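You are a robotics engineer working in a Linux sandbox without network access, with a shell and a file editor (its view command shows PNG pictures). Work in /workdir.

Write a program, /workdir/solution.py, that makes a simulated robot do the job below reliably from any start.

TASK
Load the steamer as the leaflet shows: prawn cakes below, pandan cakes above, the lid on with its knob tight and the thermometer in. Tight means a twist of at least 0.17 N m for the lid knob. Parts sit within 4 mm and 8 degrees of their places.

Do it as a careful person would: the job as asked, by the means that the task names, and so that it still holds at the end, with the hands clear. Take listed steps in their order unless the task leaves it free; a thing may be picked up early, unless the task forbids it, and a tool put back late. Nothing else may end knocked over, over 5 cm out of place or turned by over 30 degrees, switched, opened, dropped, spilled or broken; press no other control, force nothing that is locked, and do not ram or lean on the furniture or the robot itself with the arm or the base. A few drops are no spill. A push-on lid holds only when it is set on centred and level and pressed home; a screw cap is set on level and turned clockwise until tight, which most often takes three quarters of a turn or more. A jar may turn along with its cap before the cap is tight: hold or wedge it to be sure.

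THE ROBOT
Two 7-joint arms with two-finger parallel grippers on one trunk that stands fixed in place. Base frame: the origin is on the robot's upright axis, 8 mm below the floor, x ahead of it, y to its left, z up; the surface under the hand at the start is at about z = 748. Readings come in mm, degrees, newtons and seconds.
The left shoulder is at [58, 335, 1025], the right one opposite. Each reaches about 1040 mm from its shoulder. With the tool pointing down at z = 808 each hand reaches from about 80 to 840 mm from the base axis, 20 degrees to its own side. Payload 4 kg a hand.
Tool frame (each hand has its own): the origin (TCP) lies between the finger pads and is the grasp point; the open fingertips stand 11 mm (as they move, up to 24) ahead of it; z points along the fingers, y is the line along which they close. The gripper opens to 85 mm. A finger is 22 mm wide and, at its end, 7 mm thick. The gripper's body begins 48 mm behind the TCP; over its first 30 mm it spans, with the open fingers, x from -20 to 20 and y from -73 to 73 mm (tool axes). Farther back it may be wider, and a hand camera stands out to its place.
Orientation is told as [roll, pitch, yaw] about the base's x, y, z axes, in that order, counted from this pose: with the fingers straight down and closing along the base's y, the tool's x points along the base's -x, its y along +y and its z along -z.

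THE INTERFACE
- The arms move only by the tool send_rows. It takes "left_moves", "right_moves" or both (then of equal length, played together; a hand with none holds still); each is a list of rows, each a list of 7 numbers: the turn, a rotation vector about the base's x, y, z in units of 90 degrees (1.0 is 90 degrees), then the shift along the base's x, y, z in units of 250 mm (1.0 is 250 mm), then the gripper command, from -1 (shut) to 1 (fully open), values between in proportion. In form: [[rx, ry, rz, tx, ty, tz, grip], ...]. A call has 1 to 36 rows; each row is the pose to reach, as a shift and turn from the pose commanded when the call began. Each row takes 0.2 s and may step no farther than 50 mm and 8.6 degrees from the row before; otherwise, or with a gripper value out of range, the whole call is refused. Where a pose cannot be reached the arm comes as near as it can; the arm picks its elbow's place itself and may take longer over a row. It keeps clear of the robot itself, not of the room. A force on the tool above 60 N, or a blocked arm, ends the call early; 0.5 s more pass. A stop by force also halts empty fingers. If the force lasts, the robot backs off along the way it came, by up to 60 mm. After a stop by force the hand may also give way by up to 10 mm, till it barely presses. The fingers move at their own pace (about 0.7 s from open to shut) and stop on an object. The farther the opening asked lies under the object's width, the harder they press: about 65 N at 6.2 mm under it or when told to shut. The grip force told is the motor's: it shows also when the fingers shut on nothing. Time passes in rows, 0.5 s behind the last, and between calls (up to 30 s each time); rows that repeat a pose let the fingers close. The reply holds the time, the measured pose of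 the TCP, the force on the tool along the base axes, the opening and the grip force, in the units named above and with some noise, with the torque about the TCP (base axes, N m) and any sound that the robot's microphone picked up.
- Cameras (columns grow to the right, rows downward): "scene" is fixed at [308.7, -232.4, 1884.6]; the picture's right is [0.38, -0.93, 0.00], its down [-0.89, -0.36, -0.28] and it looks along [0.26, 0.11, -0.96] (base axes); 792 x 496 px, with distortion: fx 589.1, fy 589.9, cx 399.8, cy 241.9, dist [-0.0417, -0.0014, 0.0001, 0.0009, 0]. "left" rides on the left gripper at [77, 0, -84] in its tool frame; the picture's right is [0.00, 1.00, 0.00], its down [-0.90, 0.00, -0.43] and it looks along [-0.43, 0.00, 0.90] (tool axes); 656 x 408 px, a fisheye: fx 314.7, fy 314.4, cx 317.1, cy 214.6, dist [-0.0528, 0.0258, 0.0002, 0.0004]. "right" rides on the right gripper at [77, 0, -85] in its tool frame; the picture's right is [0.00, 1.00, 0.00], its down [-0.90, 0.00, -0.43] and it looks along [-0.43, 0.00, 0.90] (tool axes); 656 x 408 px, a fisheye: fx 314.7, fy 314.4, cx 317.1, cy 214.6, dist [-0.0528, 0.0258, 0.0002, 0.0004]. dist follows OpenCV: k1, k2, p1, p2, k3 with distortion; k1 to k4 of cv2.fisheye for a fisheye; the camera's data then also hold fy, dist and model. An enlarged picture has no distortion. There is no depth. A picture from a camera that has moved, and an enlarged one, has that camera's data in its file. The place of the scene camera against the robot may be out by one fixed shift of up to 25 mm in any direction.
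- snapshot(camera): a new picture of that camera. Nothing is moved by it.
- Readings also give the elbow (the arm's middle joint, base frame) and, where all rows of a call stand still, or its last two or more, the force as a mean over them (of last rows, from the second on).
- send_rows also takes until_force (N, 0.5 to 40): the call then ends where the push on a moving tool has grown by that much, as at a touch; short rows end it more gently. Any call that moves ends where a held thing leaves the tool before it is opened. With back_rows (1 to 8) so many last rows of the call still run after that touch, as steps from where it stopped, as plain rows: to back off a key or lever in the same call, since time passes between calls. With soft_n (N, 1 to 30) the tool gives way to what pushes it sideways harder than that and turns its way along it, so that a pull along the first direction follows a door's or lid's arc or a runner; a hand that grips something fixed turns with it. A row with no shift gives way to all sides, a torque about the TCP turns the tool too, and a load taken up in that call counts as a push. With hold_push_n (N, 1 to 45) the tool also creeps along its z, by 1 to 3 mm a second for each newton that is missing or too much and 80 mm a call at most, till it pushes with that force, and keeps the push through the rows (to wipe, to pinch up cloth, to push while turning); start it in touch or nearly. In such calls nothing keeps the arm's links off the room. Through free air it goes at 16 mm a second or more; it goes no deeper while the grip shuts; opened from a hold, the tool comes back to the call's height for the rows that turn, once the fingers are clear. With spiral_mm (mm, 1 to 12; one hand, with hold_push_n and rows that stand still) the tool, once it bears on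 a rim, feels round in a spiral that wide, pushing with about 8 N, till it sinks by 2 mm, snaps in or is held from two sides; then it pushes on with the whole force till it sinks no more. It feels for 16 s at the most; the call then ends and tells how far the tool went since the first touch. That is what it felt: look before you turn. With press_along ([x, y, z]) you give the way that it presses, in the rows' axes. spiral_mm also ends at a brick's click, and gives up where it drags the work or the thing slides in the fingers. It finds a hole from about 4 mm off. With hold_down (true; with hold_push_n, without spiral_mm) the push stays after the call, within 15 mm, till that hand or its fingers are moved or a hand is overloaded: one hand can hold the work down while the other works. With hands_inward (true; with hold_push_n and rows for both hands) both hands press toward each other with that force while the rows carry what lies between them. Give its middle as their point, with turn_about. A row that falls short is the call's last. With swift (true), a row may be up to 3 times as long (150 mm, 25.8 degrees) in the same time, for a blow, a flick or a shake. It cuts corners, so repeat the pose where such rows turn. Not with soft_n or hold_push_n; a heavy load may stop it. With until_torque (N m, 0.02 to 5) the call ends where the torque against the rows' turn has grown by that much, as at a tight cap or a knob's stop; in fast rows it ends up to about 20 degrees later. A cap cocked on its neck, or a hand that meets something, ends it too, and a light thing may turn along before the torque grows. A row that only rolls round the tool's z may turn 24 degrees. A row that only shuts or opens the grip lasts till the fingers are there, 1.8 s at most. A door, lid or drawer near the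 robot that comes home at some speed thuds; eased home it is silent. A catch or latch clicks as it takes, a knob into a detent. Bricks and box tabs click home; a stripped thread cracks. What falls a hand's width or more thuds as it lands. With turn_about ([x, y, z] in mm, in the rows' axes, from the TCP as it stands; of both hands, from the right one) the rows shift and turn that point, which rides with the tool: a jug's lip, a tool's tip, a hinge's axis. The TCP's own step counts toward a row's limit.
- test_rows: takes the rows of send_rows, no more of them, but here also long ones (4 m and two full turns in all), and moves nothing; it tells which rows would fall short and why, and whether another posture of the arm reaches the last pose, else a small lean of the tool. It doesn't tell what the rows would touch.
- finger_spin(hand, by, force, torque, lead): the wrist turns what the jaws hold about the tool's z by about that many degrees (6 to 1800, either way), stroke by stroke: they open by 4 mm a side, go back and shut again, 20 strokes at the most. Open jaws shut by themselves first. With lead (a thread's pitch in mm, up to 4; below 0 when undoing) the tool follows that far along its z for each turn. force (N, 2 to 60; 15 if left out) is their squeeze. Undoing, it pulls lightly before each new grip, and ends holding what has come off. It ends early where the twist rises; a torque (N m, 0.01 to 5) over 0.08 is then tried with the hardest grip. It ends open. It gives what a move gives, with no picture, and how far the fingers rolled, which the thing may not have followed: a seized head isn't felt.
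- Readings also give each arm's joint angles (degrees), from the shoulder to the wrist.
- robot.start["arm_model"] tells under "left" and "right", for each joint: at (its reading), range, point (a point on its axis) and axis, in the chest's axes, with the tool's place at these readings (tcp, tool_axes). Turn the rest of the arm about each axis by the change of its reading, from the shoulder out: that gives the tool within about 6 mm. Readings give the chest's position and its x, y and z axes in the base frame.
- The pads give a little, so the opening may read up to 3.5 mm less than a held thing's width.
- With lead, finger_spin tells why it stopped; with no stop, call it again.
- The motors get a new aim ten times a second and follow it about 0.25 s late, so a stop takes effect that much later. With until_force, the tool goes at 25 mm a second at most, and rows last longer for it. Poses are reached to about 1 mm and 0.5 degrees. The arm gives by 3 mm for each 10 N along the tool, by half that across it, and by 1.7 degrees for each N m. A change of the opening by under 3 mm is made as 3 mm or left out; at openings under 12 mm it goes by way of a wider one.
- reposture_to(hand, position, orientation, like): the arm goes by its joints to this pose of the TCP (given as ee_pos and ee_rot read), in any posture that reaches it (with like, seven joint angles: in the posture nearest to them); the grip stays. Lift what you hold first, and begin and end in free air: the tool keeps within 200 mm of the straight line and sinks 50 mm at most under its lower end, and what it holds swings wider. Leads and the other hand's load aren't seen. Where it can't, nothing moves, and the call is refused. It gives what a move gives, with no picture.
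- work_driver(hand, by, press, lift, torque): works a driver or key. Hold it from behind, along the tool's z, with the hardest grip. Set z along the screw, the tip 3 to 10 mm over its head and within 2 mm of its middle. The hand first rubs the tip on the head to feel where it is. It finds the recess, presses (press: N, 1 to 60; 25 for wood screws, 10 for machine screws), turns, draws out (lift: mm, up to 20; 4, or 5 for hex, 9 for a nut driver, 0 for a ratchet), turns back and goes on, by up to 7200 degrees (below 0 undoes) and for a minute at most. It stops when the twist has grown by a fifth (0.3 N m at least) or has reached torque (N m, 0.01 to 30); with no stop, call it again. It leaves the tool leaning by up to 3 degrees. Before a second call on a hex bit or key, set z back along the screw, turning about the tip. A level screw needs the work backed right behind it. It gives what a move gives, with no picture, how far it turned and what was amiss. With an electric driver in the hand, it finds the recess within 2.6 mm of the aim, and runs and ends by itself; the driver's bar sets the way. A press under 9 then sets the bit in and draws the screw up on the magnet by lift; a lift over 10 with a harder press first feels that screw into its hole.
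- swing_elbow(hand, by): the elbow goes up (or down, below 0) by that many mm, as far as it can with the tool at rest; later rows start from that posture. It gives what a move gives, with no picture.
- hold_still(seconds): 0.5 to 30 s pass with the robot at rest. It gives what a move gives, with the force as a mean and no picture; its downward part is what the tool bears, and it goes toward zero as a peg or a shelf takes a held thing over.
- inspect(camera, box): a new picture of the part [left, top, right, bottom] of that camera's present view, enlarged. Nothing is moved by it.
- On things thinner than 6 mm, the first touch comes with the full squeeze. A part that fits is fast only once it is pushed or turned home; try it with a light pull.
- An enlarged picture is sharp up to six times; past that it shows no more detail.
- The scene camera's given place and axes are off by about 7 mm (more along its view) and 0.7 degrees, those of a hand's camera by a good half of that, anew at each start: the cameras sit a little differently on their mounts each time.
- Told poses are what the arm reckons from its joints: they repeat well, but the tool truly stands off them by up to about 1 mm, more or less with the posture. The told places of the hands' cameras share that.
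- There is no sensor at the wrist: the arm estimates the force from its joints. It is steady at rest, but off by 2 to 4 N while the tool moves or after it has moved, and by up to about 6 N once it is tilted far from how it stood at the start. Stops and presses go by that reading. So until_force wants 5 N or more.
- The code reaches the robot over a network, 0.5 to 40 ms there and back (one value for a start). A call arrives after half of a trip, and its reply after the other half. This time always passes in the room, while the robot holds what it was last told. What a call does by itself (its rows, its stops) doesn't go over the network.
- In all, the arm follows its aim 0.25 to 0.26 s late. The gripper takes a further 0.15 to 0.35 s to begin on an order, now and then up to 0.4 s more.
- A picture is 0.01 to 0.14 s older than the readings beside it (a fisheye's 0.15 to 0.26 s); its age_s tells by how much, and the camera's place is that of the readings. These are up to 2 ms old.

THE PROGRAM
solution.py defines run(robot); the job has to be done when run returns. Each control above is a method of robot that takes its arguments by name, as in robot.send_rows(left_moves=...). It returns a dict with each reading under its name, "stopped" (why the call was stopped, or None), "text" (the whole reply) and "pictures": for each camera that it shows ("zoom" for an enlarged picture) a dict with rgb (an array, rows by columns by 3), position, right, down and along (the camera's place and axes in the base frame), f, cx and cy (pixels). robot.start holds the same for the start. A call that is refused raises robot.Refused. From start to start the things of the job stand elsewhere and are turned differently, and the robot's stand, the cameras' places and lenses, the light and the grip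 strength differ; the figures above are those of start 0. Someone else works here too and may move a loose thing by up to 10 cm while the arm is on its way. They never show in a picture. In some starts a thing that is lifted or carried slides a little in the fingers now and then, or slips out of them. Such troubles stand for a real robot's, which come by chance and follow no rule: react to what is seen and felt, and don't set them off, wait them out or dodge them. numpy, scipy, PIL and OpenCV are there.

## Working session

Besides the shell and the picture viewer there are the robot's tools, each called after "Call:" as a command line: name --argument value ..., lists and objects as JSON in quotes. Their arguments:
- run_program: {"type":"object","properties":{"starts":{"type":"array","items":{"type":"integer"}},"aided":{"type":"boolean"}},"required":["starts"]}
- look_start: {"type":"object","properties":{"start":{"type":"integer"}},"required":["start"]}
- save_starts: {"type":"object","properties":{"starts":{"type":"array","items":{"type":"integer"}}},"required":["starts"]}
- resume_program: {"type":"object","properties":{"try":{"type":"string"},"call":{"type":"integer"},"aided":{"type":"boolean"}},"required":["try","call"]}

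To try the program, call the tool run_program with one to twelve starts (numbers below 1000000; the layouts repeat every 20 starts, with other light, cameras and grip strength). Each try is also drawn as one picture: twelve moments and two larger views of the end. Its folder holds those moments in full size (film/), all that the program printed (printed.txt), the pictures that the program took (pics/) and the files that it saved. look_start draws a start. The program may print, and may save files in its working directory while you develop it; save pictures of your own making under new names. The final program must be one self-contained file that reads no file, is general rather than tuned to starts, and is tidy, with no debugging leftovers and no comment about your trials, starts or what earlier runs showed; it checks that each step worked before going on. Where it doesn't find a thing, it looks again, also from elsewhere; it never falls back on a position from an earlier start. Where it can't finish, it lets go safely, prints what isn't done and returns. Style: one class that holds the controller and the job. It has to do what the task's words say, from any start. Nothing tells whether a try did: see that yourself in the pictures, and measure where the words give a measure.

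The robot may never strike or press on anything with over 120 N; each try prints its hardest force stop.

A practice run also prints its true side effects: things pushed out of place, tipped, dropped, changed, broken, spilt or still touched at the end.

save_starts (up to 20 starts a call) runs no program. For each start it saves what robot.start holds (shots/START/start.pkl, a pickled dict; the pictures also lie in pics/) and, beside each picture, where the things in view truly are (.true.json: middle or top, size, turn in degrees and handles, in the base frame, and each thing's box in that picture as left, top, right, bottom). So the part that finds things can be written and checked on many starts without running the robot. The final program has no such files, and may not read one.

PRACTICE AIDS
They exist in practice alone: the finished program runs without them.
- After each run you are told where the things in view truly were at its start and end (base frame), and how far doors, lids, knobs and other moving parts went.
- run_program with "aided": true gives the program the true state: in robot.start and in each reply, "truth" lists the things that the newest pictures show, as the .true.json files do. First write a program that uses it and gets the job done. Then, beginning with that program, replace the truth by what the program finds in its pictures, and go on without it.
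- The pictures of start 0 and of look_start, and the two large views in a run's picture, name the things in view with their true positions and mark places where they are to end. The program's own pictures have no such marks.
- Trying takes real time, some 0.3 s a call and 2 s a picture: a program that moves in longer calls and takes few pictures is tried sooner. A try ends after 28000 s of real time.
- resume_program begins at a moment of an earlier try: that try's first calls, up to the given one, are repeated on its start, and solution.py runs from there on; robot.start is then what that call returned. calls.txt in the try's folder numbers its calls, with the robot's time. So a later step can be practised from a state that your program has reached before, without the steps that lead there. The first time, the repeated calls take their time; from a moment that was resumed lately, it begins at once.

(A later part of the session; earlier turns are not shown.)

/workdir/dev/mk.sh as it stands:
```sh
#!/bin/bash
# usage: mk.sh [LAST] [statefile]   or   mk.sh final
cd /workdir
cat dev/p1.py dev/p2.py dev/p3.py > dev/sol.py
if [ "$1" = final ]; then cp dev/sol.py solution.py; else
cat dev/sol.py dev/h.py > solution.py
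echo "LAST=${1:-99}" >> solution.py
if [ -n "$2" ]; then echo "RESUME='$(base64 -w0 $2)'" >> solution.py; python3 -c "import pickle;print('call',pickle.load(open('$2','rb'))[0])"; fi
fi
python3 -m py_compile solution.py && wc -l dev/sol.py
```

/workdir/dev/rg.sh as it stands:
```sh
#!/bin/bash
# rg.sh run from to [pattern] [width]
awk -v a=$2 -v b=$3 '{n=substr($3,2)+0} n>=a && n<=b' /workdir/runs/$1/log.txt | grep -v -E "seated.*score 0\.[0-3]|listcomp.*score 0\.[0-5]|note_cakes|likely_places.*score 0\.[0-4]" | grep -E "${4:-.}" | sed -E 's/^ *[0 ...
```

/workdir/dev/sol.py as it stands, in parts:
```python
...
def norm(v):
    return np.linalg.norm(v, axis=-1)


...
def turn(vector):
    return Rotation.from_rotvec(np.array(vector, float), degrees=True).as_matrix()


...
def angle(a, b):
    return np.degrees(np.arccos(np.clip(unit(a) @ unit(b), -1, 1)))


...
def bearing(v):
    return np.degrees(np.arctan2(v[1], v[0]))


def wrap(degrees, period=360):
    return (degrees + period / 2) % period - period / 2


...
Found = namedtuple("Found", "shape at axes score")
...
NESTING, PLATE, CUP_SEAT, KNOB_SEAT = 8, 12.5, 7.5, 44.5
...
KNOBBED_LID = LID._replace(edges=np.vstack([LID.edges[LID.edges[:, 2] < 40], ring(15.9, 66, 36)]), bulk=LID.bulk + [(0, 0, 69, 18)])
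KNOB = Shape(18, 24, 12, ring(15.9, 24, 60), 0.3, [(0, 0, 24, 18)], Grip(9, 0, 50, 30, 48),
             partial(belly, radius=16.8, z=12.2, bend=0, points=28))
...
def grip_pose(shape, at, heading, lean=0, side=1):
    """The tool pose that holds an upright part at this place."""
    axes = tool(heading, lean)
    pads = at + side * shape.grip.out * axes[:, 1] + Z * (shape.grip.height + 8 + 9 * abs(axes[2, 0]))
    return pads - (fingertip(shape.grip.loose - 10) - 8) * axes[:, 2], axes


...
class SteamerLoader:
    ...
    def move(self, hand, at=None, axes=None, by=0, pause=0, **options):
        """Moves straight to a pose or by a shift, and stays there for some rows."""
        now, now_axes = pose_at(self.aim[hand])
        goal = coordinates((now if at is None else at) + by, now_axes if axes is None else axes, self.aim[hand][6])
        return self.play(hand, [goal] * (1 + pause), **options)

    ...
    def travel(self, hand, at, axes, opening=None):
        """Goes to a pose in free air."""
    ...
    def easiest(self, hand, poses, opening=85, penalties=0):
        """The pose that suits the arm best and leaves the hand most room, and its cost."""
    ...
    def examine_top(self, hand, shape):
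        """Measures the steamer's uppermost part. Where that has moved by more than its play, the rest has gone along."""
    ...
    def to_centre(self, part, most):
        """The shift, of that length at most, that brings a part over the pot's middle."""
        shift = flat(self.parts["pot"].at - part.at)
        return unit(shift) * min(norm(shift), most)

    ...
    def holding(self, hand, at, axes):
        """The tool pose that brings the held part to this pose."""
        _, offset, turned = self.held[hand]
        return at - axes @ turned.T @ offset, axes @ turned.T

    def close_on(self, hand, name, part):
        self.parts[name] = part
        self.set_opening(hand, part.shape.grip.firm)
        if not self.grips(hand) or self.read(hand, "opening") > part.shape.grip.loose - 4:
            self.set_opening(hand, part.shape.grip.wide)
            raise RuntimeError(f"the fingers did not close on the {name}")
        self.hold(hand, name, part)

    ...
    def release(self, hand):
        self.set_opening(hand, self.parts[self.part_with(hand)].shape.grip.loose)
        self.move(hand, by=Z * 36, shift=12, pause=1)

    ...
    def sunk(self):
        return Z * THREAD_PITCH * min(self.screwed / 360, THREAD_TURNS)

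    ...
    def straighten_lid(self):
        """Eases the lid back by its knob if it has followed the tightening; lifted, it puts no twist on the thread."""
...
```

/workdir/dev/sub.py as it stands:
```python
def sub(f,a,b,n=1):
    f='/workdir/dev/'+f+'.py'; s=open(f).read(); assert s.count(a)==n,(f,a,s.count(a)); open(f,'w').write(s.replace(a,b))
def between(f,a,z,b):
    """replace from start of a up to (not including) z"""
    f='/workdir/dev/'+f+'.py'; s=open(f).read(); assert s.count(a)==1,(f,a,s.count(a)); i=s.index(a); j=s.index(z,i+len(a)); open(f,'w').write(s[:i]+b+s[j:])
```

```bash
cd /workdir && dev/rg.sh 052_start400 280 293 . 150; echo; dev/rg.sh 052_start400 340 364 . 175 | sed -E 's/ j \[[^]]*\]//; s/round_knob<//'; for r in runs/052*; do echo $(basename $r) $(awk '/STEP 9/,/STEP 11/' $r/log.txt | grep "locate look" | sed -E 's/.*lid//; s/ +/ /g; s/\[ /[/g; s/score.*//') $(awk '/STEP 3/,/STEP 4/' $r/log.txt | grep "locate look.*pot" | head -1| sed -E 's/.*steamer//; s/ +/ /g; s/\[ /[/g; s/tilt.*//'); done
```

```text
#280 r travel<park [520.1 -430.9 987.7] h-0 l0 e [0.1 0.1 -0.2] 0.1 F [-1.5 0.9 -0.5] M0.13 o 85.0 0.1 j [-8 25 8 86 -3 70 16] 
#281 l travel<tighten [626.8 -13.1 986.6] h-131 l0 e [0.3 -0.1 -0.7] 0.4 F [-1.1 -0.8 1.3] M-0.01 o 48.3 0.1 j [26 58 -24 25 21 99 95] 
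#282 l round_knob<knob_offset [640.1 -21.1 987.1] h-131 l0 e [0.1 0.2 -0.2] 0.4 F [-0.8 0.3 0.2] M0.07 o 48.3 0.1 j [29 65 -23 10 21 106 98] GIVE [0.1
#283 PIC 90 left knob_offset
#283 fit knob_offset lid knob [638.5 -22 936.4] yaw 0.0 tilt 0.0 score 0.62
#285 l round_knob<knob_offset [640.2 -21.2 987.5] h69 l0 e [0.2 0.1 0.2] 0.3 F [0.2 -1.3 -0.4] M0.00 o 48.3 0.1 j [33 62 17 15 -16 104 -97] GIVE [0.1 
#286 PIC 91 left knob_offset
#286 fit knob_offset lid knob [639.3 -20.7 936.4] yaw 0.0 tilt 0.0 score 0.93
#287 r travel<hold_lid [635.7 -87.5 961.6] h-93 l55 e [-0.3 0.8 0.4] 0.4 F [0.9 -3.2 -3.6] M0.35 o 23.4 0.0 j [0 46 2 79 -62 71 -60] 
#288 r move<hold_lid [635.7 -88.4 938.7] h-93 l55 e [-0.3 -0.1 -0.5] 0.4 F [-0.3 -2.4 -2.7] M0.25 o 23.4 0.0 j [0 48 2 80 -63 69 -58] 
#289 r move<set_opening [635.5 -88.4 938.8] h-93 l55 e [-0.5 -0.1 -0.4] 0.4 F [-0.7 -2.3 -2] M0.35 o 16.1 32.9 j [0 48 2 80 -63 69 -58] 
#290 r move<hold_lid [636.2 -87.6 941.8] h-93 l55 e [0.2 0.3 -0.4] 0.4 F [-0.6 -2.5 -5.3] M0.12 o 16.1 32.9 j [0 48 2 80 -63 69 -58] 
#291 l round_knob<tighten [638.7 -20.4 969] h69 l0 e [-0.2 0.5 -0.3] 0.2 F [-0.3 1.7 1.5] M0.09 o 48.3 0.0 j [34 60 17 23 -15 98 -96] GIVE [0.2 0.4] -
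#292 l move<set_opening [639 -20.5 969.2] h69 l0 e [0.1 0.4 -0.1] 0.3 F [0.1 1.2 1.7] M0.09 o 34.6 19.1 j [34 60 17 23 -15 98 -96] 

#340 l turn_by_feel [638.3 -21.5 965.2] h53 l0 e [0.5 0.1 0.3] 0.2 F [-0.1 1.2 0] M-0.06 o 34.6 32.4 GIVE [0 0.3] 0.5 S1412
#341 l turn_by_feel [638.9 -20.7 964.4] h49 l0 e [0.7 0.5 -0.5] 0.2 F [1 -0.3 -1.2] M0.05 o 34.6 31.6 GIVE [-0.1 0.2] -0.2 S1416
#342 l turn_by_feel [639 -20.3 964.6] h45 l0 e [0.8 1 -0.3] 0.4 F [0.8 0 -1.3] M-0.03 o 34.6 31.8 GIVE [-0.3 0.6] -0.4 S1420
#343 l turn_by_feel [639 -21.1 964.8] h41 l0 e [0.9 0.7 -0.1] 0.5 F [2.1 0.6 1.2] M0.19 o 34.6 32.2 GIVE [-0.3 0.2] -0.6 S1424
#344 l turn_by_feel [638.4 -21.2 965.1] h38 l0 e [0.4 0.4 0.2] 0.6 F [2.6 2.1 -0.2] M0.07 o 34.6 31.8 GIVE [-0.7 0.3] -1.5 S1427
#345 l turn_by_feel [639.6 -21.4 964.8] h35 l0 e [1.2 0.1 -0] 0.2 F [1.6 0.9 -0.3] M0.12 o 34.6 31.5 GIVE [-0.7 0.5] -1.1 S1431
#346 l turn_by_feel [639 -20.9 965.3] h31 l0 e [1.1 0.2 0.5] 0.2 F [1.8 0.8 -0.3] M0.13 o 34.6 32.1 GIVE [-0.9 0.8] -1.7 S1434
#347 l turn_by_feel [638.9 -20.4 965] h28 l0 e [1.1 0.7 0.2] 0.5 F [2.8 -0.3 0.3] M0.00 o 34.6 31.8 GIVE [-0.9 0.8] -2.1 S1437
#348 l turn_by_feel [639.2 -20.9 965.2] h25 l0 e [1.4 0.6 0.4] 0.5 F [2.4 -0.5 -0.4] M0.05 o 34.6 32.1 GIVE [-0.8 0.4] -2.0 S1440
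#349 l turn_by_feel [639 -20.8 965.5] h22 l0 e [1.4 0.7 0.7] 0.3 F [3.1 0.2 0.5] M0.13 o 34.6 31.9 GIVE [-1.5 0.7] -3.4 S1443
#350 l turn_by_feel [639.3 -20.8 965.2] h20 l0 e [1.8 0.8 0.4] 0.8 F [2.5 -0.4 0.2] M0.20 o 34.6 31.5 GIVE [-1.6 0.9] -3.6 S1446
#351 l turn_by_feel [638.8 -21.3 965.5] h18 l0 e [1.6 0.4 0.7] 0.5 F [2.3 0.1 2.1] M0.27 o 34.6 31.4 GIVE [-1.3 0.6] -3.3 S1449
#352 l turn_by_feel [638 -21.5 965.2] h15 l0 e [0.7 -0 0.4] 0.1 F [2.6 -0.2 -0.2] M0.12 o 34.3 30.7 GIVE [-0.5 0.2] -1.6 S1451
#353 l turn_by_feel [638.2 -20.3 964.6] h12 l0 e [0.3 0.8 -0.2] 0.3 F [1.6 -1.9 0.7] M0.05 o 33.9 29.1 GIVE [-0.4 0.5] -0.9 S1453
#354 l turn_by_feel [638.5 -20.7 964.8] h8 l0 e [0.1 0.8 -0] 0.4 F [1.8 -1.4 -0.1] M0.23 o 33.9 28.5 GIVE [-1 0.5] -2.7 S1457
#355 l turn_by_feel [639 -20.9 964.7] h5 l0 e [0.3 0.8 -0.1] 0.4 F [1.4 0 -0.6] M0.25 o 33.6 27.7 GIVE [-1.4 0.6] -3.5 S1460
#356 l turn_by_feel [639.7 -21 965.2] h3 l0 e [1.1 0.7 0.4] 0.5 F [0.1 0.5 0.8] M0.27 o 33.9 28.3 GIVE [-1.9 1] -4.3 S1463
#357 l turn_by_feel [639.4 -20.8 965.2] h1 l0 e [1.3 0.8 0.4] 0.7 F [3.4 -0.9 -0.8] M0.37 o 33.9 28.2 GIVE [-2.6 1.6] -5.1 S1466
#358 l turn_by_feel [639.2 -20.9 965] h5 l0 e [0.3 0 0.2] 0.2 F [1.4 0.2 -0.6] M0.09 o 33.9 28.5 GIVE [0 0] -0.2 S1468
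#359 r move<set_opening [636 -87.9 942.1] h-93 l55 e [0 0 -0.1] 0.1 F [0.4 -3.1 -3.6] M0.16 o 36.4 0.0 
#360 l tighten [639.3 -20.6 965.1] h7 l0 e [0.4 0.3 -0.2] 0.2 F [1 1.8 0.1] M0.05 o 33.9 28.0 GIVE [0 0] 0.5 S1463
#361 l move<tighten [639 -20.4 964] h7 l0 e [0.1 0.5 0.7] 0.3 F [0.8 2.1 0.5] M0.05 o 33.9 28.1 
#362 l move<set_opening [639.2 -20.4 963] h7 l0 e [0.3 0.5 -0.3] 0.3 F [0.9 1.8 -0.2] M0.07 o 43.8 0.1 
#363 l move<tighten [638.6 -19.9 982.7] h7 l0 e [-0.3 1 -0.6] 0.3 F [-0.4 0.6 -0.2] M0.05 o 43.8 0.1 
#364 r move<tighten [635.5 -88 961.6] h-93 l55 e [-0.5 -0.1 -0.6] 0.2 F [0.4 -2 -3.5] M0.17 o 36.4 0.1 
#364 STEP 10 straighten_lid
052_start400 [640. -21.3 892.1] yaw -93.4 tilt 0.2 [643.6 -19.9 892. ] yaw -97.5 tilt 0.5 [640.8 -21.1 891.8] yaw -93.7 tilt 0.4 pot [639.4 -21. 747.9] yaw 86.1
052_start401 [550.5 -89.4 878.9] yaw -89.1 tilt 0.4 [550.6 -89.3 878.7] yaw -91.2 tilt 0.8 [550.2 -91.2 879.1] yaw -90.2 tilt 0.2 pot [550.7 -91.3 734.8] yaw 90.3
052_start402 [512. -70.9 876.4] yaw -88.9 tilt 0.4 [515.7 -70.7 877. ] yaw -89.8 tilt 0.2 [515. -71.9 876.9] yaw -87.4 tilt 0.1 pot [513.6 -70.9 733. ] yaw 92.3
052_start403 [465.6 -5. 881.8] yaw -89.2 tilt 0.9 [466.9 -4.3 881.9] yaw -89.2 tilt 0.4 [468.4 -2.3 881.8] yaw -86.8 tilt 0.5 pot [468.7 -2.5 737.8] yaw 92.9
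052_start404 [564.9 -28.8 880.6] yaw -82.8 tilt 0.3 [563.3 -25.9 880.6] yaw -84.8 tilt 0.3 [565.3 -28.1 880.9] yaw -86.7 tilt 0.2 pot [564.7 -29.7 737.1] yaw 94.6
052_start405 [575.1 44.2 881.3] yaw -91.7 tilt 0.8 [574.5 44.3 881.7] yaw -89.0 tilt 0.3 [576.1 46.2 881.3] yaw -88.4 tilt 0.4 pot [575.8 46.1 737.4] yaw 91.5
052_start406 [513.1 8.3 889.4] yaw -88.5 tilt 0.2 [513.5 9. 889.2] yaw -91.2 tilt 0.5 pot [514.7 9.6 745.1] yaw 89.6
052_start407 [550.3 -2.7 888.4] yaw -89.5 tilt 1.0 [551. -3.8 887.4] yaw -94.7 tilt 0.2 pot [551. -3. 744.4] yaw 85.4
052_start408 [527. -107. 883.8] yaw -93.8 tilt 0.7 [525.6 -107.7 884. ] yaw -94.9 tilt 0.2 pot [525.7 -107. 739.5] yaw 87.8
052_start409 [606.1 -67. 883.6] yaw -82.9 tilt 0.1 [605.6 -68.3 883.1] yaw -86.9 tilt 0.1 pot [605.9 -67. 739.4] yaw 94.5
052_start410 [431. 2.7 873.4] yaw -77.8 tilt 0.5 [431.8 2.2 873.1] yaw -84.3 tilt 0.9 pot [432.3 1.8 729.3] yaw 96.1
052_start411 [499. 3.4 885.3] yaw -88.5 tilt 1.0 [499.8 3.7 885.7] yaw -93.1 tilt 0.2 pot [498.9 4.8 741.3] yaw 88.0
```

```bash
cd /workdir/dev && cat > ed.py <<'E'
from sub import *
between('p3','    def straighten_lid','    def gauge_place','''    def straighten_lid(self):
        """Eases the lid back by its knob if it has followed the tightening; lifted, it puts no twist on the thread.

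        It goes past the middle by its play, which brings the tier under it back as well.
        """
        lid = self.examine_top("right", KNOBBED_LID)
        by, shift = wrap(self.yaw - bearing(lid.axes[:, 0])), self.to_centre(lid, 5)
        if abs(by) < 4 and norm(shift) < 1.6 + self.attempt and angle(lid.axes[:, 2], Z) < 2:
            return True
        knob = lid.at + Z * KNOB_SEAT - self.sunk()
        poses = [grip_pose(KNOB, knob + Z * 24, a, lean) for a in range(-90, 91, 15) for lean in (0, 12)]
        pose, _ = self.easiest("right", poses, KNOB.grip.loose, [(shift @ axes[:, 0]) ** 2 for _, axes in poses])
        self.travel("right", *pose, KNOB.grip.loose)
        self.move("right", by=Z * -24, until_force=10)
        self.close_on("right", "knob", Found(KNOB, knob, UPRIGHT, 1))
        self.move("right", by=Z * 3, shift=1.5)
        for beyond in (self.to_centre(lid, 3.4) / 2, 0):
            self.move("right", *self.holding("right", knob + shift + beyond + Z * 3, turn(Z * by)), shift=1, twist=2)
        self.move("right", by=Z * -3, shift=1.5)
        self.release("right")

''')
E
python3 ed.py && ./mk.sh && awk 'length>120{n++} END{print n}' sol.py; which black pyflakes flake8 ruff pycodestyle
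```

```text
1448 dev/sol.py
39which: no black in (/usr/local/sbin:/usr/local/bin:/usr/sbin:/usr/bin:/sbin:/bin)
which: no pyflakes in (/usr/local/sbin:/usr/local/bin:/usr/sbin:/usr/bin:/sbin:/bin)
which: no flake8 in (/usr/local/sbin:/usr/local/bin:/usr/sbin:/usr/bin:/sbin:/bin)
which: no ruff in (/usr/local/sbin:/usr/local/bin:/usr/sbin:/usr/bin:/sbin:/bin)
which: no pycodestyle in (/usr/local/sbin:/usr/local/bin:/usr/sbin:/usr/bin:/sbin:/bin)
```

Call:
run_program --starts '[412,413,414,415,416,417,418,419,433,435,437,439]' --aided false

```text
start 412: the program ran to its end; ended at 835 s after 461 calls; force stops 0; side effects: none; picture: runs/053_start412/film.png
truly, at the start (base frame, mm): steamer pot middle [584.0, -51.0, 774.0], turned -93.0 degrees; steamer tier middle [703.0, 163.0, 759.0], turned -7.0 degrees; prawn rice cake middle [454.0, 101.0, 749.0], turned -65.0 degrees; prawn rice cake middle [442.0, 418.0, 749.0], turned 172.0 degrees; prawn rice cake middle [536.0, 400.0, 749.0], turned 146.0 degrees; prawn rice cake middle [715.0, 331.0, 749.0], turned -140.0 degrees; prawn rice cake middle [466.0, 312.0, 749.0], turned 158.0 degrees; steamer tier middle [689.0, -273.0, 759.0], turned -90.0 degrees; pandan rice cake middle [555.0, 276.0, 749.0], turned -9.0 degrees; pandan rice cake middle [390.0, -32.0, 749.0], turned -121.0 degrees; pandan rice cake middle [538.0, 188.0, 749.0], turned -84.0 degrees; pandan rice cake middle [476.0, -198.0, 749.0], turned 105.0 degrees; pandan rice cake middle [510.0, -282.0, 749.0], turned 53.0 degrees; steamer lid middle [488.0, -477.0, 762.0], turned -92.0 degrees; thermometer middle [800.0, -485.0, 752.0], turned -136.0 degrees; lid knob middle [634.0, -410.0, 748.0], turned -153.0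 degrees
truly, at the end (base frame, mm): steamer pot middle [584.0, -51.0, 774.0], turned -93.0 degrees; steamer tier middle [584.0, -51.0, 827.0], turned -20.0 degrees; prawn rice cake middle [566.0, -101.0, 824.0], turned -58.0 degrees; prawn rice cake middle [532.0, -48.0, 824.0], turned 156.0 degrees; steamer tier middle [586.0, -52.0, 865.0], turned -93.0 degrees; pandan rice cake middle [572.0, 0.0, 862.0], turned -72.0 degrees; pandan rice cake middle [532.0, -48.0, 862.0], turned -64.0 degrees; pandan rice cake middle [626.0, -85.0, 862.0], turned 89.0 degrees; pandan rice cake middle [632.0, -24.0, 862.0], turned 144.0 degrees; steamer lid middle [585.0, -52.0, 906.0], turned -93.0 degrees; thermometer middle [582.0, -108.0, 906.0], turned 87.0 degrees; lid knob middle [585.0, -52.0, 932.0], turned -82.0 degrees; thermometer rest middle [653.0, -511.0, 753.0], turned -92.0 degrees; slotted steel die middle [448.0, -753.0, 746.0], turned -92.0 degrees
Setback: the prawn cake 9 is not where it was
The steamer is loaded.

start 413: the program ran to its end; ended at 701 s after 405 calls; force stops 0; side effects: none; picture: runs/053_start413/film.png
truly, at the start (base frame, mm): steamer pot middle [540.0, 27.0, 782.0], turned -94.0 degrees; steamer tier middle [573.0, 263.0, 767.0], turned -84.0 degrees; prawn rice cake middle [596.0, 505.0, 757.0], turned 6.0 degrees; prawn rice cake middle [596.0, 415.0, 757.0], turned 60.0 degrees; prawn rice cake middle [449.0, 498.0, 757.0], turned -19.0 degrees; prawn rice cake middle [355.0, 463.0, 757.0], turned -120.0 degrees; prawn rice cake middle [462.0, 420.0, 757.0], turned -157.0 degrees; steamer tier middle [616.0, -196.0, 767.0], turned -86.0 degrees; pandan rice cake middle [359.0, 263.0, 757.0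], turned -74.0 degrees; pandan rice cake middle [355.0, 183.0, 757.0], turned 87.0 degrees; pandan rice cake middle [373.0, 361.0, 757.0], turned -77.0 degrees; pandan rice cake middle [449.0, -135.0, 757.0], turned -93.0 degrees; pandan rice cake middle [469.0, -212.0, 757.0], turned -106.0 degrees; steamer lid middle [492.0, -401.0, 770.0], turned -77.0 degrees; thermometer middle [833.0, -379.0, 755.0], turned -63.0 degrees; lid knob middle [675.0, -326.0, 756.0], turned -27.0 degrees
truly, at the end (base frame, mm): steamer pot middle [540.0, 27.0, 782.0], turned -94.0 degrees; steamer tier middle [541.0, 28.0, 835.0], turned -94.0 degrees; prawn rice cake middle [586.0, 57.0, 832.0], turned 74.0 degrees; steamer tier middle [541.0, 27.0, 873.0], turned -21.0 degrees; pandan rice cake middle [586.0, 56.0, 870.0], turned -53.0 degrees; pandan rice cake middle [583.0, -6.0, 870.0], turned 72.0 degrees; pandan rice cake middle [529.0, 78.0, 870.0], turned -153.0 degrees; pandan rice cake middle [488.0, 29.0, 870.0], turned -96.0 degrees; pandan rice cake middle [522.0, -23.0, 870.0], turned -74.0 degrees; steamer lid middle [539.0, 28.0, 914.0], turned -93.0 degrees; thermometer middle [536.0, -27.0, 914.0], turned 63.0 degrees; lid knob middle [539.0, 28.0, 940.0], turned 83.0 degrees; thermometer rest middle [643.0, -410.0, 766.0], turned -86.0 degrees; slotted steel die middle [467.0, -673.0, 754.0], turned -86.0 degrees; brass die middle [469.0, -764.0, 754.0], turned -86.0 degrees
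The steamer is loaded.

start 414: the program ran to its end; ended at 745 s after 429 calls; force stops 1, the hardest at 60 N; side effects: none; picture: runs/053_start414/film.png
truly, at the start (base frame, mm): steamer pot middle [575.0, 102.0, 769.0], turned -84.0 degrees; steamer tier middle [619.0, 325.0, 754.0], turned 92.0 degrees; prawn rice cake middle [368.0, 564.0, 744.0], turned 77.0 degrees; prawn rice cake middle [373.0, 384.0, 744.0], turned -93.0 degrees; prawn rice cake middle [587.0, 483.0, 744.0], turned 110.0 degrees; prawn rice cake middle [455.0, 404.0, 744.0], turned -68.0 degrees; prawn rice cake middle [474.0, 524.0, 744.0], turned -81.0 degrees; steamer tier middle [645.0, -107.0, 754.0], turned -85.0 degrees; pandan rice cake middle [448.0, 257.0, 744.0], turned -81.0 degrees; pandan rice cake middle [358.0, 175.0, 744.0], turned 127.0 degrees; pandan rice cake middle [471.0, 332.0, 744.0], turned -85.0 degrees; pandan rice cake middle [453.0, -81.0, 744.0], turned -87.0 degrees; pandan rice cake middle [421.0, -175.0, 744.0], turned -4.0 degrees; steamer lid middle [506.0, -341.0, 757.0], turned 12.0 degrees; thermometer middle [477.0, -183.0, 747.0], turned 66.0 degrees; lid knob middle [801.0, -309.0, 743.0], turned 111.0 degrees
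truly, at the end (base frame, mm): steamer pot middle [575.0, 102.0, 769.0], turned -84.0 degrees; steamer tier middle [575.0, 102.0, 822.0], turned 60.0 degrees; prawn rice cake middle [614.0, 138.0, 819.0], turned 140.0 degrees; steamer tier middle [577.0, 101.0, 860.0], turned -83.0 degrees; pandan rice cake middle [555.0, 151.0, 857.0], turned 162.0 degrees; pandan rice cake middle [615.0, 137.0, 857.0], turned 119.0 degrees; pandan rice cake middle [622.0, 76.0, 857.0], turned -130.0 degrees; pandan rice cake middle [566.0, 50.0, 857.0], turned -65.0 degrees; pandan rice cake middle [523.0, 96.0, 857.0], turned -11.0 degrees; steamer lid middle [576.0, 101.0, 901.0], turned -84.0 degrees; thermometer middle [582.0, 46.0, 901.0], turned 74.0 degrees; lid knob middle [576.0, 101.0, 927.0], turned 147.0 degrees; thermometer rest middle [687.0, -327.0, 748.0], turned -85.0 degrees; slotted steel die middle [513.0, -592.0, 741.0], turned -85.0 degrees; brass die middle [515.0, -682.0, 741.0], turned -85.0 degrees
Setback: stopped in row 2 (left hand): the force on the tool passed its limit at 60 N (the readings are from after the stop); the commanded pose is now the measured one
The steamer is loaded.

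start 415: the program ran to its end; ended at 724 s after 440 calls; force stops 0; side effects: none; picture: runs/053_start415/film.png
truly, at the start (base frame, mm): steamer pot middle [573.0, -40.0, 772.0], turned -85.0 degrees; steamer tier middle [665.0, 233.0, 757.0], turned -88.0 degrees; prawn rice cake middle [432.0, 111.0, 747.0], turned -170.0 degrees; prawn rice cake middle [397.0, 307.0, 747.0], turned 26.0 degrees; prawn rice cake middle [430.0, 388.0, 747.0], turned 154.0 degrees; prawn rice cake middle [664.0, 419.0, 747.0], turned -28.0 degrees; prawn rice cake middle [584.0, 384.0, 747.0], turned -108.0 degrees; steamer tier middle [673.0, -256.0, 757.0], turned -88.0 degrees; pandan rice cake middle [518.0, 208.0, 747.0], turned -68.0 degrees; pandan rice cake middle [508.0, 287.0, 747.0], turned -102.0 degrees; pandan rice cake middle [509.0, 123.0, 747.0], turned -169.0 degrees; pandan rice cake middle [519.0, -192.0, 747.0], turned -76.0 degrees; pandan rice cake middle [444.0, -230.0, 747.0], turned -29.0 degrees; steamer lid middle [547.0, -467.0, 760.0], turned -92.0 degrees; thermometer middle [882.0, -391.0, 744.0], turned -132.0 degrees; lid knob middle [773.0, -410.0, 746.0], turned -102.0 degrees
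truly, at the end (base frame, mm): steamer pot middle [573.0, -40.0, 772.0], turned -85.0 degrees; steamer tier middle [573.0, -41.0, 825.0], turned -86.0 degrees; prawn rice cake middle [520.0, -44.0, 822.0], turned 37.0 degrees; steamer tier middle [573.0, -41.0, 863.0], turned -86.0 degrees; pandan rice cake middle [554.0, 8.0, 860.0], turned -123.0 degrees; pandan rice cake middle [520.0, -44.0, 860.0], turned -86.0 degrees; pandan rice cake middle [619.0, -68.0, 860.0], turned -177.0 degrees; pandan rice cake middle [614.0, -6.0, 860.0], turned -48.0 degrees; pandan rice cake middle [560.0, -92.0, 860.0], turned 36.0 degrees; steamer lid middle [574.0, -39.0, 904.0], turned -85.0 degrees; thermometer middle [579.0, -95.0, 904.0], turned 37.0 degrees; lid knob middle [574.0, -39.0, 930.0], turned -77.0 degrees; thermometer rest middle [694.0, -470.0, 756.0], turned -88.0 degrees; slotted steel die middle [508.0, -728.0, 744.0], turned -88.0 degrees; brass die middle [507.0, -818.0, 744.0], turned -88.0 degrees
The steamer is loaded.

start 416: the program ran to its end; ended at 703 s after 405 calls; force stops 0; side effects: none; picture: runs/053_start416/film.png
truly, at the start (base frame, mm): steamer pot middle [596.0, 47.0, 770.0], turned -82.0 degrees; steamer tier middle [658.0, 269.0, 755.0], turned -87.0 degrees; prawn rice cake middle [420.0, 224.0, 745.0], turned 91.0 degrees; prawn rice cake middle [398.0, 418.0, 745.0], turned -49.0 degrees; prawn rice cake middle [489.0, 360.0, 745.0], turned 115.0 degrees; prawn rice cake middle [568.0, 479.0, 745.0], turned 0.0 degrees; prawn rice cake middle [780.0, 441.0, 745.0], turned -63.0 degrees; steamer tier middle [696.0, -186.0, 755.0], turned -85.0 degrees; pandan rice cake middle [488.0, 447.0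, 745.0], turned -102.0 degrees; pandan rice cake middle [405.0, 115.0, 745.0], turned 139.0 degrees; pandan rice cake middle [496.0, 226.0, 745.0], turned 83.0 degrees; pandan rice cake middle [527.0, -115.0, 745.0], turned 134.0 degrees; pandan rice cake middle [488.0, -217.0, 745.0], turned 46.0 degrees; steamer lid middle [530.0, -445.0, 758.0], turned -79.0 degrees; thermometer middle [829.0, -369.0, 748.0], turned 146.0 degrees; lid knob middle [764.0, -483.0, 743.0], turned 66.0 degrees
truly, at the end (base frame, mm): steamer pot middle [596.0, 47.0, 770.0], turned -82.0 degrees; steamer tier middle [597.0, 46.0, 823.0], turned -82.0 degrees; prawn rice cake middle [574.0, 94.0, 820.0], turned -124.0 degrees; steamer tier middle [595.0, 46.0, 861.0], turned -81.0 degrees; pandan rice cake middle [571.0, 93.0, 858.0], turned -94.0 degrees; pandan rice cake middle [587.0, -5.0, 858.0], turned 39.0 degrees; pandan rice cake middle [642.0, 21.0, 858.0], turned 55.0 degrees; pandan rice cake middle [632.0, 84.0, 858.0], turned 154.0 degrees; pandan rice cake middle [543.0, 39.0, 858.0], turned 42.0 degrees; steamer lid middle [595.0, 47.0, 902.0], turned -82.0 degrees; thermometer middle [602.0, -8.0, 902.0], turned 91.0 degrees; lid knob middle [595.0, 47.0, 927.0], turned 112.0 degrees; thermometer rest middle [706.0, -397.0, 749.0], turned -87.0 degrees; slotted steel die middle [526.0, -658.0, 742.0], turned -87.0 degrees; brass die middle [526.0, -748.0, 742.0], turned -87.0 degrees
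The steamer is loaded.

start 417: the program ran to its end; ended at 713 s after 416 calls; force stops 0; side effects: none; picture: runs/053_start417/film.png
truly, at the start (base frame, mm): steamer pot middle [563.0, -46.0, 774.0], turned -86.0 degrees; steamer tier middle [581.0, 193.0, 759.0], turned -86.0 degrees; prawn rice cake middle [367.0, 431.0, 749.0], turned -75.0 degrees; prawn rice cake middle [507.0, 418.0, 749.0], turned 66.0 degrees; prawn rice cake middle [613.0, 439.0, 749.0], turned 23.0 degrees; prawn rice cake middle [735.0, 374.0, 749.0], turned 105.0 degrees; prawn rice cake middle [529.0, 339.0, 749.0], turned -96.0 degrees; steamer tier middle [659.0, -269.0, 759.0], turned -87.0 degrees; pandan rice cake middle [425.0, 197.0, 749.0], turned -79.0 degrees; pandan rice cake middle [405.0, 99.0, 749.0], turned 63.0 degrees; pandan rice cake middle [429.0, 280.0, 749.0], turned 147.0 degrees; pandan rice cake middle [435.0, -199.0, 749.0], turned 33.0 degrees; pandan rice cake middle [516.0, -305.0, 749.0], turned -94.0 degrees; steamer lid middle [490.0, -453.0, 762.0], turned -85.0 degrees; thermometer middle [627.0, -539.0, 757.0], turned 49.0 degrees; lid knob middle [753.0, -395.0, 748.0], turned 101.0 degrees
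truly, at the end (base frame, mm): steamer pot middle [563.0, -46.0, 774.0], turned -86.0 degrees; steamer tier middle [564.0, -47.0, 827.0], turned -86.0 degrees; prawn rice cake middle [511.0, -51.0, 824.0], turned 105.0 degrees; steamer tier middle [564.0, -46.0, 865.0], turned -87.0 degrees; pandan rice cake middle [511.0, -49.0, 862.0], turned -64.0 degrees; pandan rice cake middle [545.0, 5.0, 862.0], turned 30.0 degrees; pandan rice cake middle [604.0, -13.0, 862.0], turned -162.0 degrees; pandan rice cake middle [608.0, -76.0, 862.0], turned -11.0 degrees; pandan rice cake middle [551.0, -96.0, 862.0], turned -48.0 degrees; steamer lid middle [563.0, -45.0, 906.0], turned -86.0 degrees; thermometer middle [566.0, -100.0, 906.0], turned 117.0 degrees; lid knob middle [563.0, -45.0, 932.0], turned 127.0 degrees; thermometer rest middle [677.0, -477.0, 758.0], turned 93.0 degrees; slotted steel die middle [497.0, -738.0, 746.0], turned -87.0 degrees; brass die middle [498.0, -828.0, 746.0], turned -87.0 degrees
The steamer is loaded.

start 418: the program ran to its end; ended at 876 s after 474 calls; force stops 0; side effects: none; picture: runs/053_start418/film.png
truly, at the start (base frame, mm): steamer pot middle [456.0, -115.0, 783.0], turned -95.0 degrees; steamer tier middle [541.0, 96.0, 768.0], turned -94.0 degrees; prawn rice cake middle [350.0, 253.0, 758.0], turned 25.0 degrees; prawn rice cake middle [366.0, 79.0, 758.0], turned 178.0 degrees; prawn rice cake middle [459.0, 279.0, 758.0], turned -149.0 degrees; prawn rice cake middle [281.0, -94.0, 758.0], turned -83.0 degrees; prawn rice cake middle [362.0, 340.0, 758.0], turned 115.0 degrees; steamer tier middle [532.0, -363.0, 768.0], turned -91.0 degrees; pandan rice cake middle [698.0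, 199.0, 758.0], turned -100.0 degrees; pandan rice cake middle [384.0, 164.0, 758.0], turned -35.0 degrees; pandan rice cake middle [288.0, 143.0, 758.0], turned 34.0 degrees; pandan rice cake middle [276.0, -174.0, 758.0], turned 77.0 degrees; pandan rice cake middle [294.0, -271.0, 758.0], turned -59.0 degrees; steamer lid middle [355.0, -462.0, 771.0], turned -91.0 degrees; thermometer middle [521.0, -642.0, 766.0], turned -135.0 degrees; lid knob middle [647.0, -515.0, 757.0], turned -149.0 degrees
truly, at the end (base frame, mm): steamer pot middle [456.0, -115.0, 783.0], turned -95.0 degrees; steamer tier middle [456.0, -115.0, 836.0], turned -95.0 degrees; prawn rice cake middle [436.0, -164.0, 833.0], turned 100.0 degrees; prawn rice cake middle [502.0, -87.0, 833.0], turned -155.0 degrees; steamer tier middle [458.0, -116.0, 874.0], turned -24.0 degrees; pandan rice cake middle [498.0, -151.0, 871.0], turned -127.0 degrees; pandan rice cake middle [447.0, -63.0, 871.0], turned -90.0 degrees; pandan rice cake middle [437.0, -164.0, 871.0], turned -67.0 degrees; pandan rice cake middle [405.0, -110.0, 871.0], turned 155.0 degrees; pandan rice cake middle [504.0, -89.0, 871.0], turned -18.0 degrees; steamer lid middle [455.0, -116.0, 915.0], turned -96.0 degrees; thermometer middle [449.0, -172.0, 915.0], turned -133.0 degrees; lid knob middle [455.0, -116.0, 941.0], turned -114.0 degrees; thermometer rest middle [520.0, -553.0, 762.0], turned -93.0 degrees; slotted steel die middle [312.0, -792.0, 755.0], turned -93.0 degrees; wooden cradle middle [432.0, -898.0, 753.0], turned -93.0 degrees
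Setback: stopped in row 3 (right hand): the held thing left the tool; the commanded pose is now the measured one
The steamer is loaded.

start 419: the program ran to its end; ended at 941 s after 495 calls; force stops 0; side effects: none; picture: runs/053_start419/film.png
truly, at the start (base frame, mm): steamer pot middle [528.0, -111.0, 775.0], turned -90.0 degrees; steamer tier middle [668.0, 105.0, 760.0], turned -89.0 degrees; prawn rice cake middle [425.0, 300.0, 750.0], turned -96.0 degrees; prawn rice cake middle [410.0, 178.0, 750.0], turned 77.0 degrees; prawn rice cake middle [500.0, 335.0, 750.0], turned 5.0 degrees; prawn rice cake middle [679.0, 323.0, 750.0], turned 166.0 degrees; prawn rice cake middle [518.0, 247.0, 750.0], turned -62.0 degrees; steamer tier middle [634.0, -334.0, 760.0], turned -93.0 degrees; pandan rice cake middle [431.0, 377.0, 750.0], turned -5.0 degrees; pandan rice cake middle [484.0, 41.0, 750.0], turned 109.0 degrees; pandan rice cake middle [485.0, 153.0, 750.0], turned -99.0 degrees; pandan rice cake middle [495.0, -278.0, 750.0], turned -169.0 degrees; pandan rice cake middle [397.0, -342.0, 750.0], turned 81.0 degrees; steamer lid middle [484.0, -491.0, 763.0], turned -95.0 degrees; thermometer middle [650.0, -689.0, 758.0], turned -164.0 degrees; lid knob middle [716.0, -503.0, 749.0], turned 128.0 degrees
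truly, at the end (base frame, mm): steamer pot middle [528.0, -111.0, 775.0], turned -90.0 degrees; steamer tier middle [529.0, -111.0, 828.0], turned -90.0 degrees; prawn rice cake middle [572.0, -80.0, 825.0], turned -84.0 degrees; steamer tier middle [528.0, -112.0, 866.0], turned -89.0 degrees; pandan rice cake middle [571.0, -81.0, 863.0], turned -74.0 degrees; pandan rice cake middle [512.0, -163.0, 863.0], turned 125.0 degrees; pandan rice cake middle [511.0, -62.0, 863.0], turned -178.0 degrees; pandan rice cake middle [571.0, -143.0, 863.0], turned -159.0 degrees; pandan rice cake middle [474.0, -112.0, 863.0], turned 81.0 degrees; steamer lid middle [528.0, -112.0, 907.0], turned -90.0 degrees; thermometer middle [527.0, -167.0, 907.0], turned -69.0 degrees; lid knob middle [528.0, -112.0, 933.0], turned 166.0 degrees; thermometer rest middle [635.0, -549.0, 754.0], turned -93.0 degrees; slotted steel die middle [428.0, -789.0, 747.0], turned -93.0 degrees; brass die middle [419.0, -879.0, 747.0], turned -93.0 degrees; wooden cradle middle [548.0, -895.0, 745.0], turned -93.0 degrees
Setback: the pandan cake 10 slipped out of the left hand
Setback: the pandan cake 9 slipped out of the left hand
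The steamer is loaded.

start 433: the program ran to its end; ended at 737 s after 420 calls; force stops 0; side effects: none; picture: runs/053_start433/film.png
truly, at the start (base frame, mm): steamer pot middle [540.0, 27.0, 782.0], turned -94.0 degrees; steamer tier middle [573.0, 263.0, 767.0], turned -84.0 degrees; prawn rice cake middle [596.0, 505.0, 757.0], turned 6.0 degrees; prawn rice cake middle [596.0, 415.0, 757.0], turned 60.0 degrees; prawn rice cake middle [449.0, 498.0, 757.0], turned -19.0 degrees; prawn rice cake middle [355.0, 463.0, 757.0], turned -120.0 degrees; prawn rice cake middle [462.0, 420.0, 757.0], turned -157.0 degrees; steamer tier middle [616.0, -196.0, 767.0], turned -86.0 degrees; pandan rice cake middle [359.0, 263.0, 757.0], turned -74.0 degrees; pandan rice cake middle [355.0, 183.0, 757.0], turned 87.0 degrees; pandan rice cake middle [373.0, 361.0, 757.0], turned -77.0 degrees; pandan rice cake middle [449.0, -135.0, 757.0], turned -93.0 degrees; pandan rice cake middle [469.0, -212.0, 757.0], turned -106.0 degrees; steamer lid middle [492.0, -401.0, 770.0], turned -77.0 degrees; thermometer middle [850.0, -380.0, 761.0], turned -84.0 degrees; lid knob middle [675.0, -326.0, 756.0], turned -27.0 degrees
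truly, at the end (base frame, mm): steamer pot middle [540.0, 27.0, 782.0], turned -94.0 degrees; steamer tier middle [541.0, 27.0, 835.0], turned -94.0 degrees; prawn rice cake middle [586.0, 55.0, 832.0], turned 86.0 degrees; steamer tier middle [542.0, 27.0, 873.0], turned -22.0 degrees; pandan rice cake middle [583.0, -6.0, 870.0], turned -114.0 degrees; pandan rice cake middle [587.0, 56.0, 870.0], turned 143.0 degrees; pandan rice cake middle [530.0, 78.0, 870.0], turned -154.0 degrees; pandan rice cake middle [523.0, -22.0, 870.0], turned -36.0 degrees; pandan rice cake middle [489.0, 31.0, 870.0], turned -146.0 degrees; steamer lid middle [541.0, 28.0, 914.0], turned -93.0 degrees; thermometer middle [538.0, -28.0, 914.0], turned 63.0 degrees; lid knob middle [541.0, 28.0, 940.0], turned -37.0 degrees; thermometer rest middle [643.0, -410.0, 766.0], turned -86.0 degrees; slotted steel die middle [467.0, -673.0, 754.0], turned -86.0 degrees; brass die middle [469.0, -764.0, 754.0], turned -86.0 degrees
The steamer is loaded.

start 435: the program ran to its end; ended at 808 s after 442 calls; force stops 0; side effects: none; picture: runs/053_start435/film.png
truly, at the start (base frame, mm): steamer pot middle [573.0, -40.0, 772.0], turned -85.0 degrees; steamer tier middle [665.0, 233.0, 757.0], turned -88.0 degrees; prawn rice cake middle [432.0, 111.0, 747.0], turned -170.0 degrees; prawn rice cake middle [397.0, 307.0, 747.0], turned 26.0 degrees; prawn rice cake middle [430.0, 388.0, 747.0], turned 154.0 degrees; prawn rice cake middle [664.0, 419.0, 747.0], turned -28.0 degrees; prawn rice cake middle [584.0, 384.0, 747.0], turned -108.0 degrees; steamer tier middle [673.0, -256.0, 757.0], turned -88.0 degrees; pandan rice cake middle [518.0, 208.0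, 747.0], turned -68.0 degrees; pandan rice cake middle [508.0, 287.0, 747.0], turned -102.0 degrees; pandan rice cake middle [509.0, 123.0, 747.0], turned -169.0 degrees; pandan rice cake middle [519.0, -192.0, 747.0], turned -76.0 degrees; pandan rice cake middle [444.0, -230.0, 747.0], turned -29.0 degrees; steamer lid middle [547.0, -467.0, 760.0], turned -92.0 degrees; thermometer middle [880.0, -406.0, 750.0], turned -156.0 degrees; lid knob middle [773.0, -410.0, 746.0], turned -102.0 degrees
truly, at the end (base frame, mm): steamer pot middle [573.0, -41.0, 772.0], turned -85.0 degrees; steamer tier middle [572.0, -40.0, 825.0], turned -85.0 degrees; prawn rice cake middle [613.0, -5.0, 822.0], turned -118.0 degrees; prawn rice cake middle [552.0, 9.0, 822.0], turned -35.0 degrees; steamer tier middle [573.0, -40.0, 863.0], turned -86.0 degrees; pandan rice cake middle [521.0, -44.0, 860.0], turned -52.0 degrees; pandan rice cake middle [554.0, 9.0, 862.0], turned -158.0 degrees; pandan rice cake middle [619.0, -68.0, 860.0], turned -178.0 degrees; pandan rice cake middle [613.0, -6.0, 860.0], turned -48.0 degrees; pandan rice cake middle [560.0, -92.0, 860.0], turned 35.0 degrees; steamer lid middle [573.0, -39.0, 904.0], turned -87.0 degrees; thermometer middle [576.0, -95.0, 904.0], turned 63.0 degrees; lid knob middle [573.0, -39.0, 930.0], turned -82.0 degrees; thermometer rest middle [694.0, -470.0, 756.0], turned -88.0 degrees; slotted steel die middle [508.0, -728.0, 744.0], turned -88.0 degrees; brass die middle [507.0, -818.0, 744.0], turned -88.0 degrees
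Setback: the fingers did not close on the pandan cake 1
The steamer is loaded.

start 437: the program ran to its end; ended at 732 s after 423 calls; force stops 0; side effects: none; picture: runs/053_start437/film.png
truly, at the start (base frame, mm): steamer pot middle [563.0, -46.0, 774.0], turned -86.0 degrees; steamer tier middle [581.0, 193.0, 759.0], turned -86.0 degrees; prawn rice cake middle [367.0, 431.0, 749.0], turned -75.0 degrees; prawn rice cake middle [507.0, 418.0, 749.0], turned 66.0 degrees; prawn rice cake middle [613.0, 439.0, 749.0], turned 23.0 degrees; prawn rice cake middle [735.0, 374.0, 749.0], turned 105.0 degrees; prawn rice cake middle [529.0, 339.0, 749.0], turned -96.0 degrees; steamer tier middle [659.0, -269.0, 759.0], turned -87.0 degrees; pandan rice cake middle [425.0, 197.0, 749.0], turned -79.0 degrees; pandan rice cake middle [405.0, 99.0, 749.0], turned 63.0 degrees; pandan rice cake middle [429.0, 280.0, 749.0], turned 147.0 degrees; pandan rice cake middle [435.0, -199.0, 749.0], turned 33.0 degrees; pandan rice cake middle [516.0, -305.0, 749.0], turned -94.0 degrees; steamer lid middle [490.0, -453.0, 762.0], turned -85.0 degrees; thermometer middle [639.0, -537.0, 757.0], turned 31.0 degrees; lid knob middle [753.0, -395.0, 748.0], turned 101.0 degrees
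truly, at the end (base frame, mm): steamer pot middle [563.0, -46.0, 774.0], turned -86.0 degrees; steamer tier middle [564.0, -46.0, 827.0], turned -86.0 degrees; prawn rice cake middle [605.0, -12.0, 824.0], turned -39.0 degrees; steamer tier middle [564.0, -47.0, 865.0], turned -87.0 degrees; pandan rice cake middle [545.0, 3.0, 862.0], turned -124.0 degrees; pandan rice cake middle [511.0, -50.0, 862.0], turned 103.0 degrees; pandan rice cake middle [605.0, -13.0, 862.0], turned -161.0 degrees; pandan rice cake middle [609.0, -74.0, 862.0], turned -11.0 degrees; pandan rice cake middle [550.0, -98.0, 862.0], turned -54.0 degrees; steamer lid middle [564.0, -46.0, 906.0], turned -89.0 degrees; thermometer middle [566.0, -102.0, 906.0], turned 147.0 degrees; lid knob middle [564.0, -46.0, 932.0], turned 126.0 degrees; thermometer rest middle [677.0, -477.0, 758.0], turned 93.0 degrees; slotted steel die middle [497.0, -738.0, 746.0], turned -87.0 degrees; brass die middle [498.0, -828.0, 746.0], turned -87.0 degrees
Setback: the lower tier slipped out of the left hand
The steamer is loaded.

start 439: the program ran to its end; ended at 678 s after 391 calls; force stops 0; side effects: none; picture: runs/053_start439/film.png
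truly, at the start (base frame, mm): steamer pot middle [528.0, -111.0, 775.0], turned -90.0 degrees; steamer tier middle [668.0, 105.0, 760.0], turned -89.0 degrees; prawn rice cake middle [425.0, 300.0, 750.0], turned -96.0 degrees; prawn rice cake middle [410.0, 178.0, 750.0], turned 77.0 degrees; prawn rice cake middle [500.0, 335.0, 750.0], turned 5.0 degrees; prawn rice cake middle [679.0, 323.0, 750.0], turned 166.0 degrees; prawn rice cake middle [518.0, 247.0, 750.0], turned -62.0 degrees; steamer tier middle [634.0, -334.0, 760.0], turned -93.0 degrees; pandan rice cake middle [431.0, 377.0, 750.0], turned -5.0 degrees; pandan rice cake middle [484.0, 41.0, 750.0], turned 109.0 degrees; pandan rice cake middle [485.0, 153.0, 750.0], turned -99.0 degrees; pandan rice cake middle [495.0, -278.0, 750.0], turned -169.0 degrees; pandan rice cake middle [397.0, -342.0, 750.0], turned 81.0 degrees; steamer lid middle [484.0, -491.0, 763.0], turned -95.0 degrees; thermometer middle [614.0, -670.0, 753.0], turned -117.0 degrees; lid knob middle [716.0, -503.0, 749.0], turned 128.0 degrees
truly, at the end (base frame, mm): steamer pot middle [528.0, -111.0, 775.0], turned -90.0 degrees; steamer tier middle [527.0, -111.0, 828.0], turned -90.0 degrees; prawn rice cake middle [570.0, -80.0, 825.0], turned 125.0 degrees; steamer tier middle [528.0, -112.0, 866.0], turned -90.0 degrees; pandan rice cake middle [572.0, -81.0, 863.0], turned -77.0 degrees; pandan rice cake middle [511.0, -163.0, 863.0], turned 97.0 degrees; pandan rice cake middle [511.0, -60.0, 863.0], turned -171.0 degrees; pandan rice cake middle [474.0, -111.0, 863.0], turned -121.0 degrees; pandan rice cake middle [571.0, -141.0, 863.0], turned 45.0 degrees; steamer lid middle [528.0, -111.0, 907.0], turned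 -92.0 degrees; thermometer middle [525.0, -167.0, 907.0], turned 51.0 degrees; lid knob middle [528.0, -111.0, 933.0], turned 163.0 degrees; thermometer rest middle [635.0, -549.0, 754.0], turned -93.0 degrees; slotted steel die middle [428.0, -789.0, 747.0], turned -93.0 degrees; brass die middle [419.0, -879.0, 747.0], turned -93.0 degrees; wooden cradle middle [548.0, -895.0, 745.0], turned -93.0 degrees
The steamer is loaded.
```

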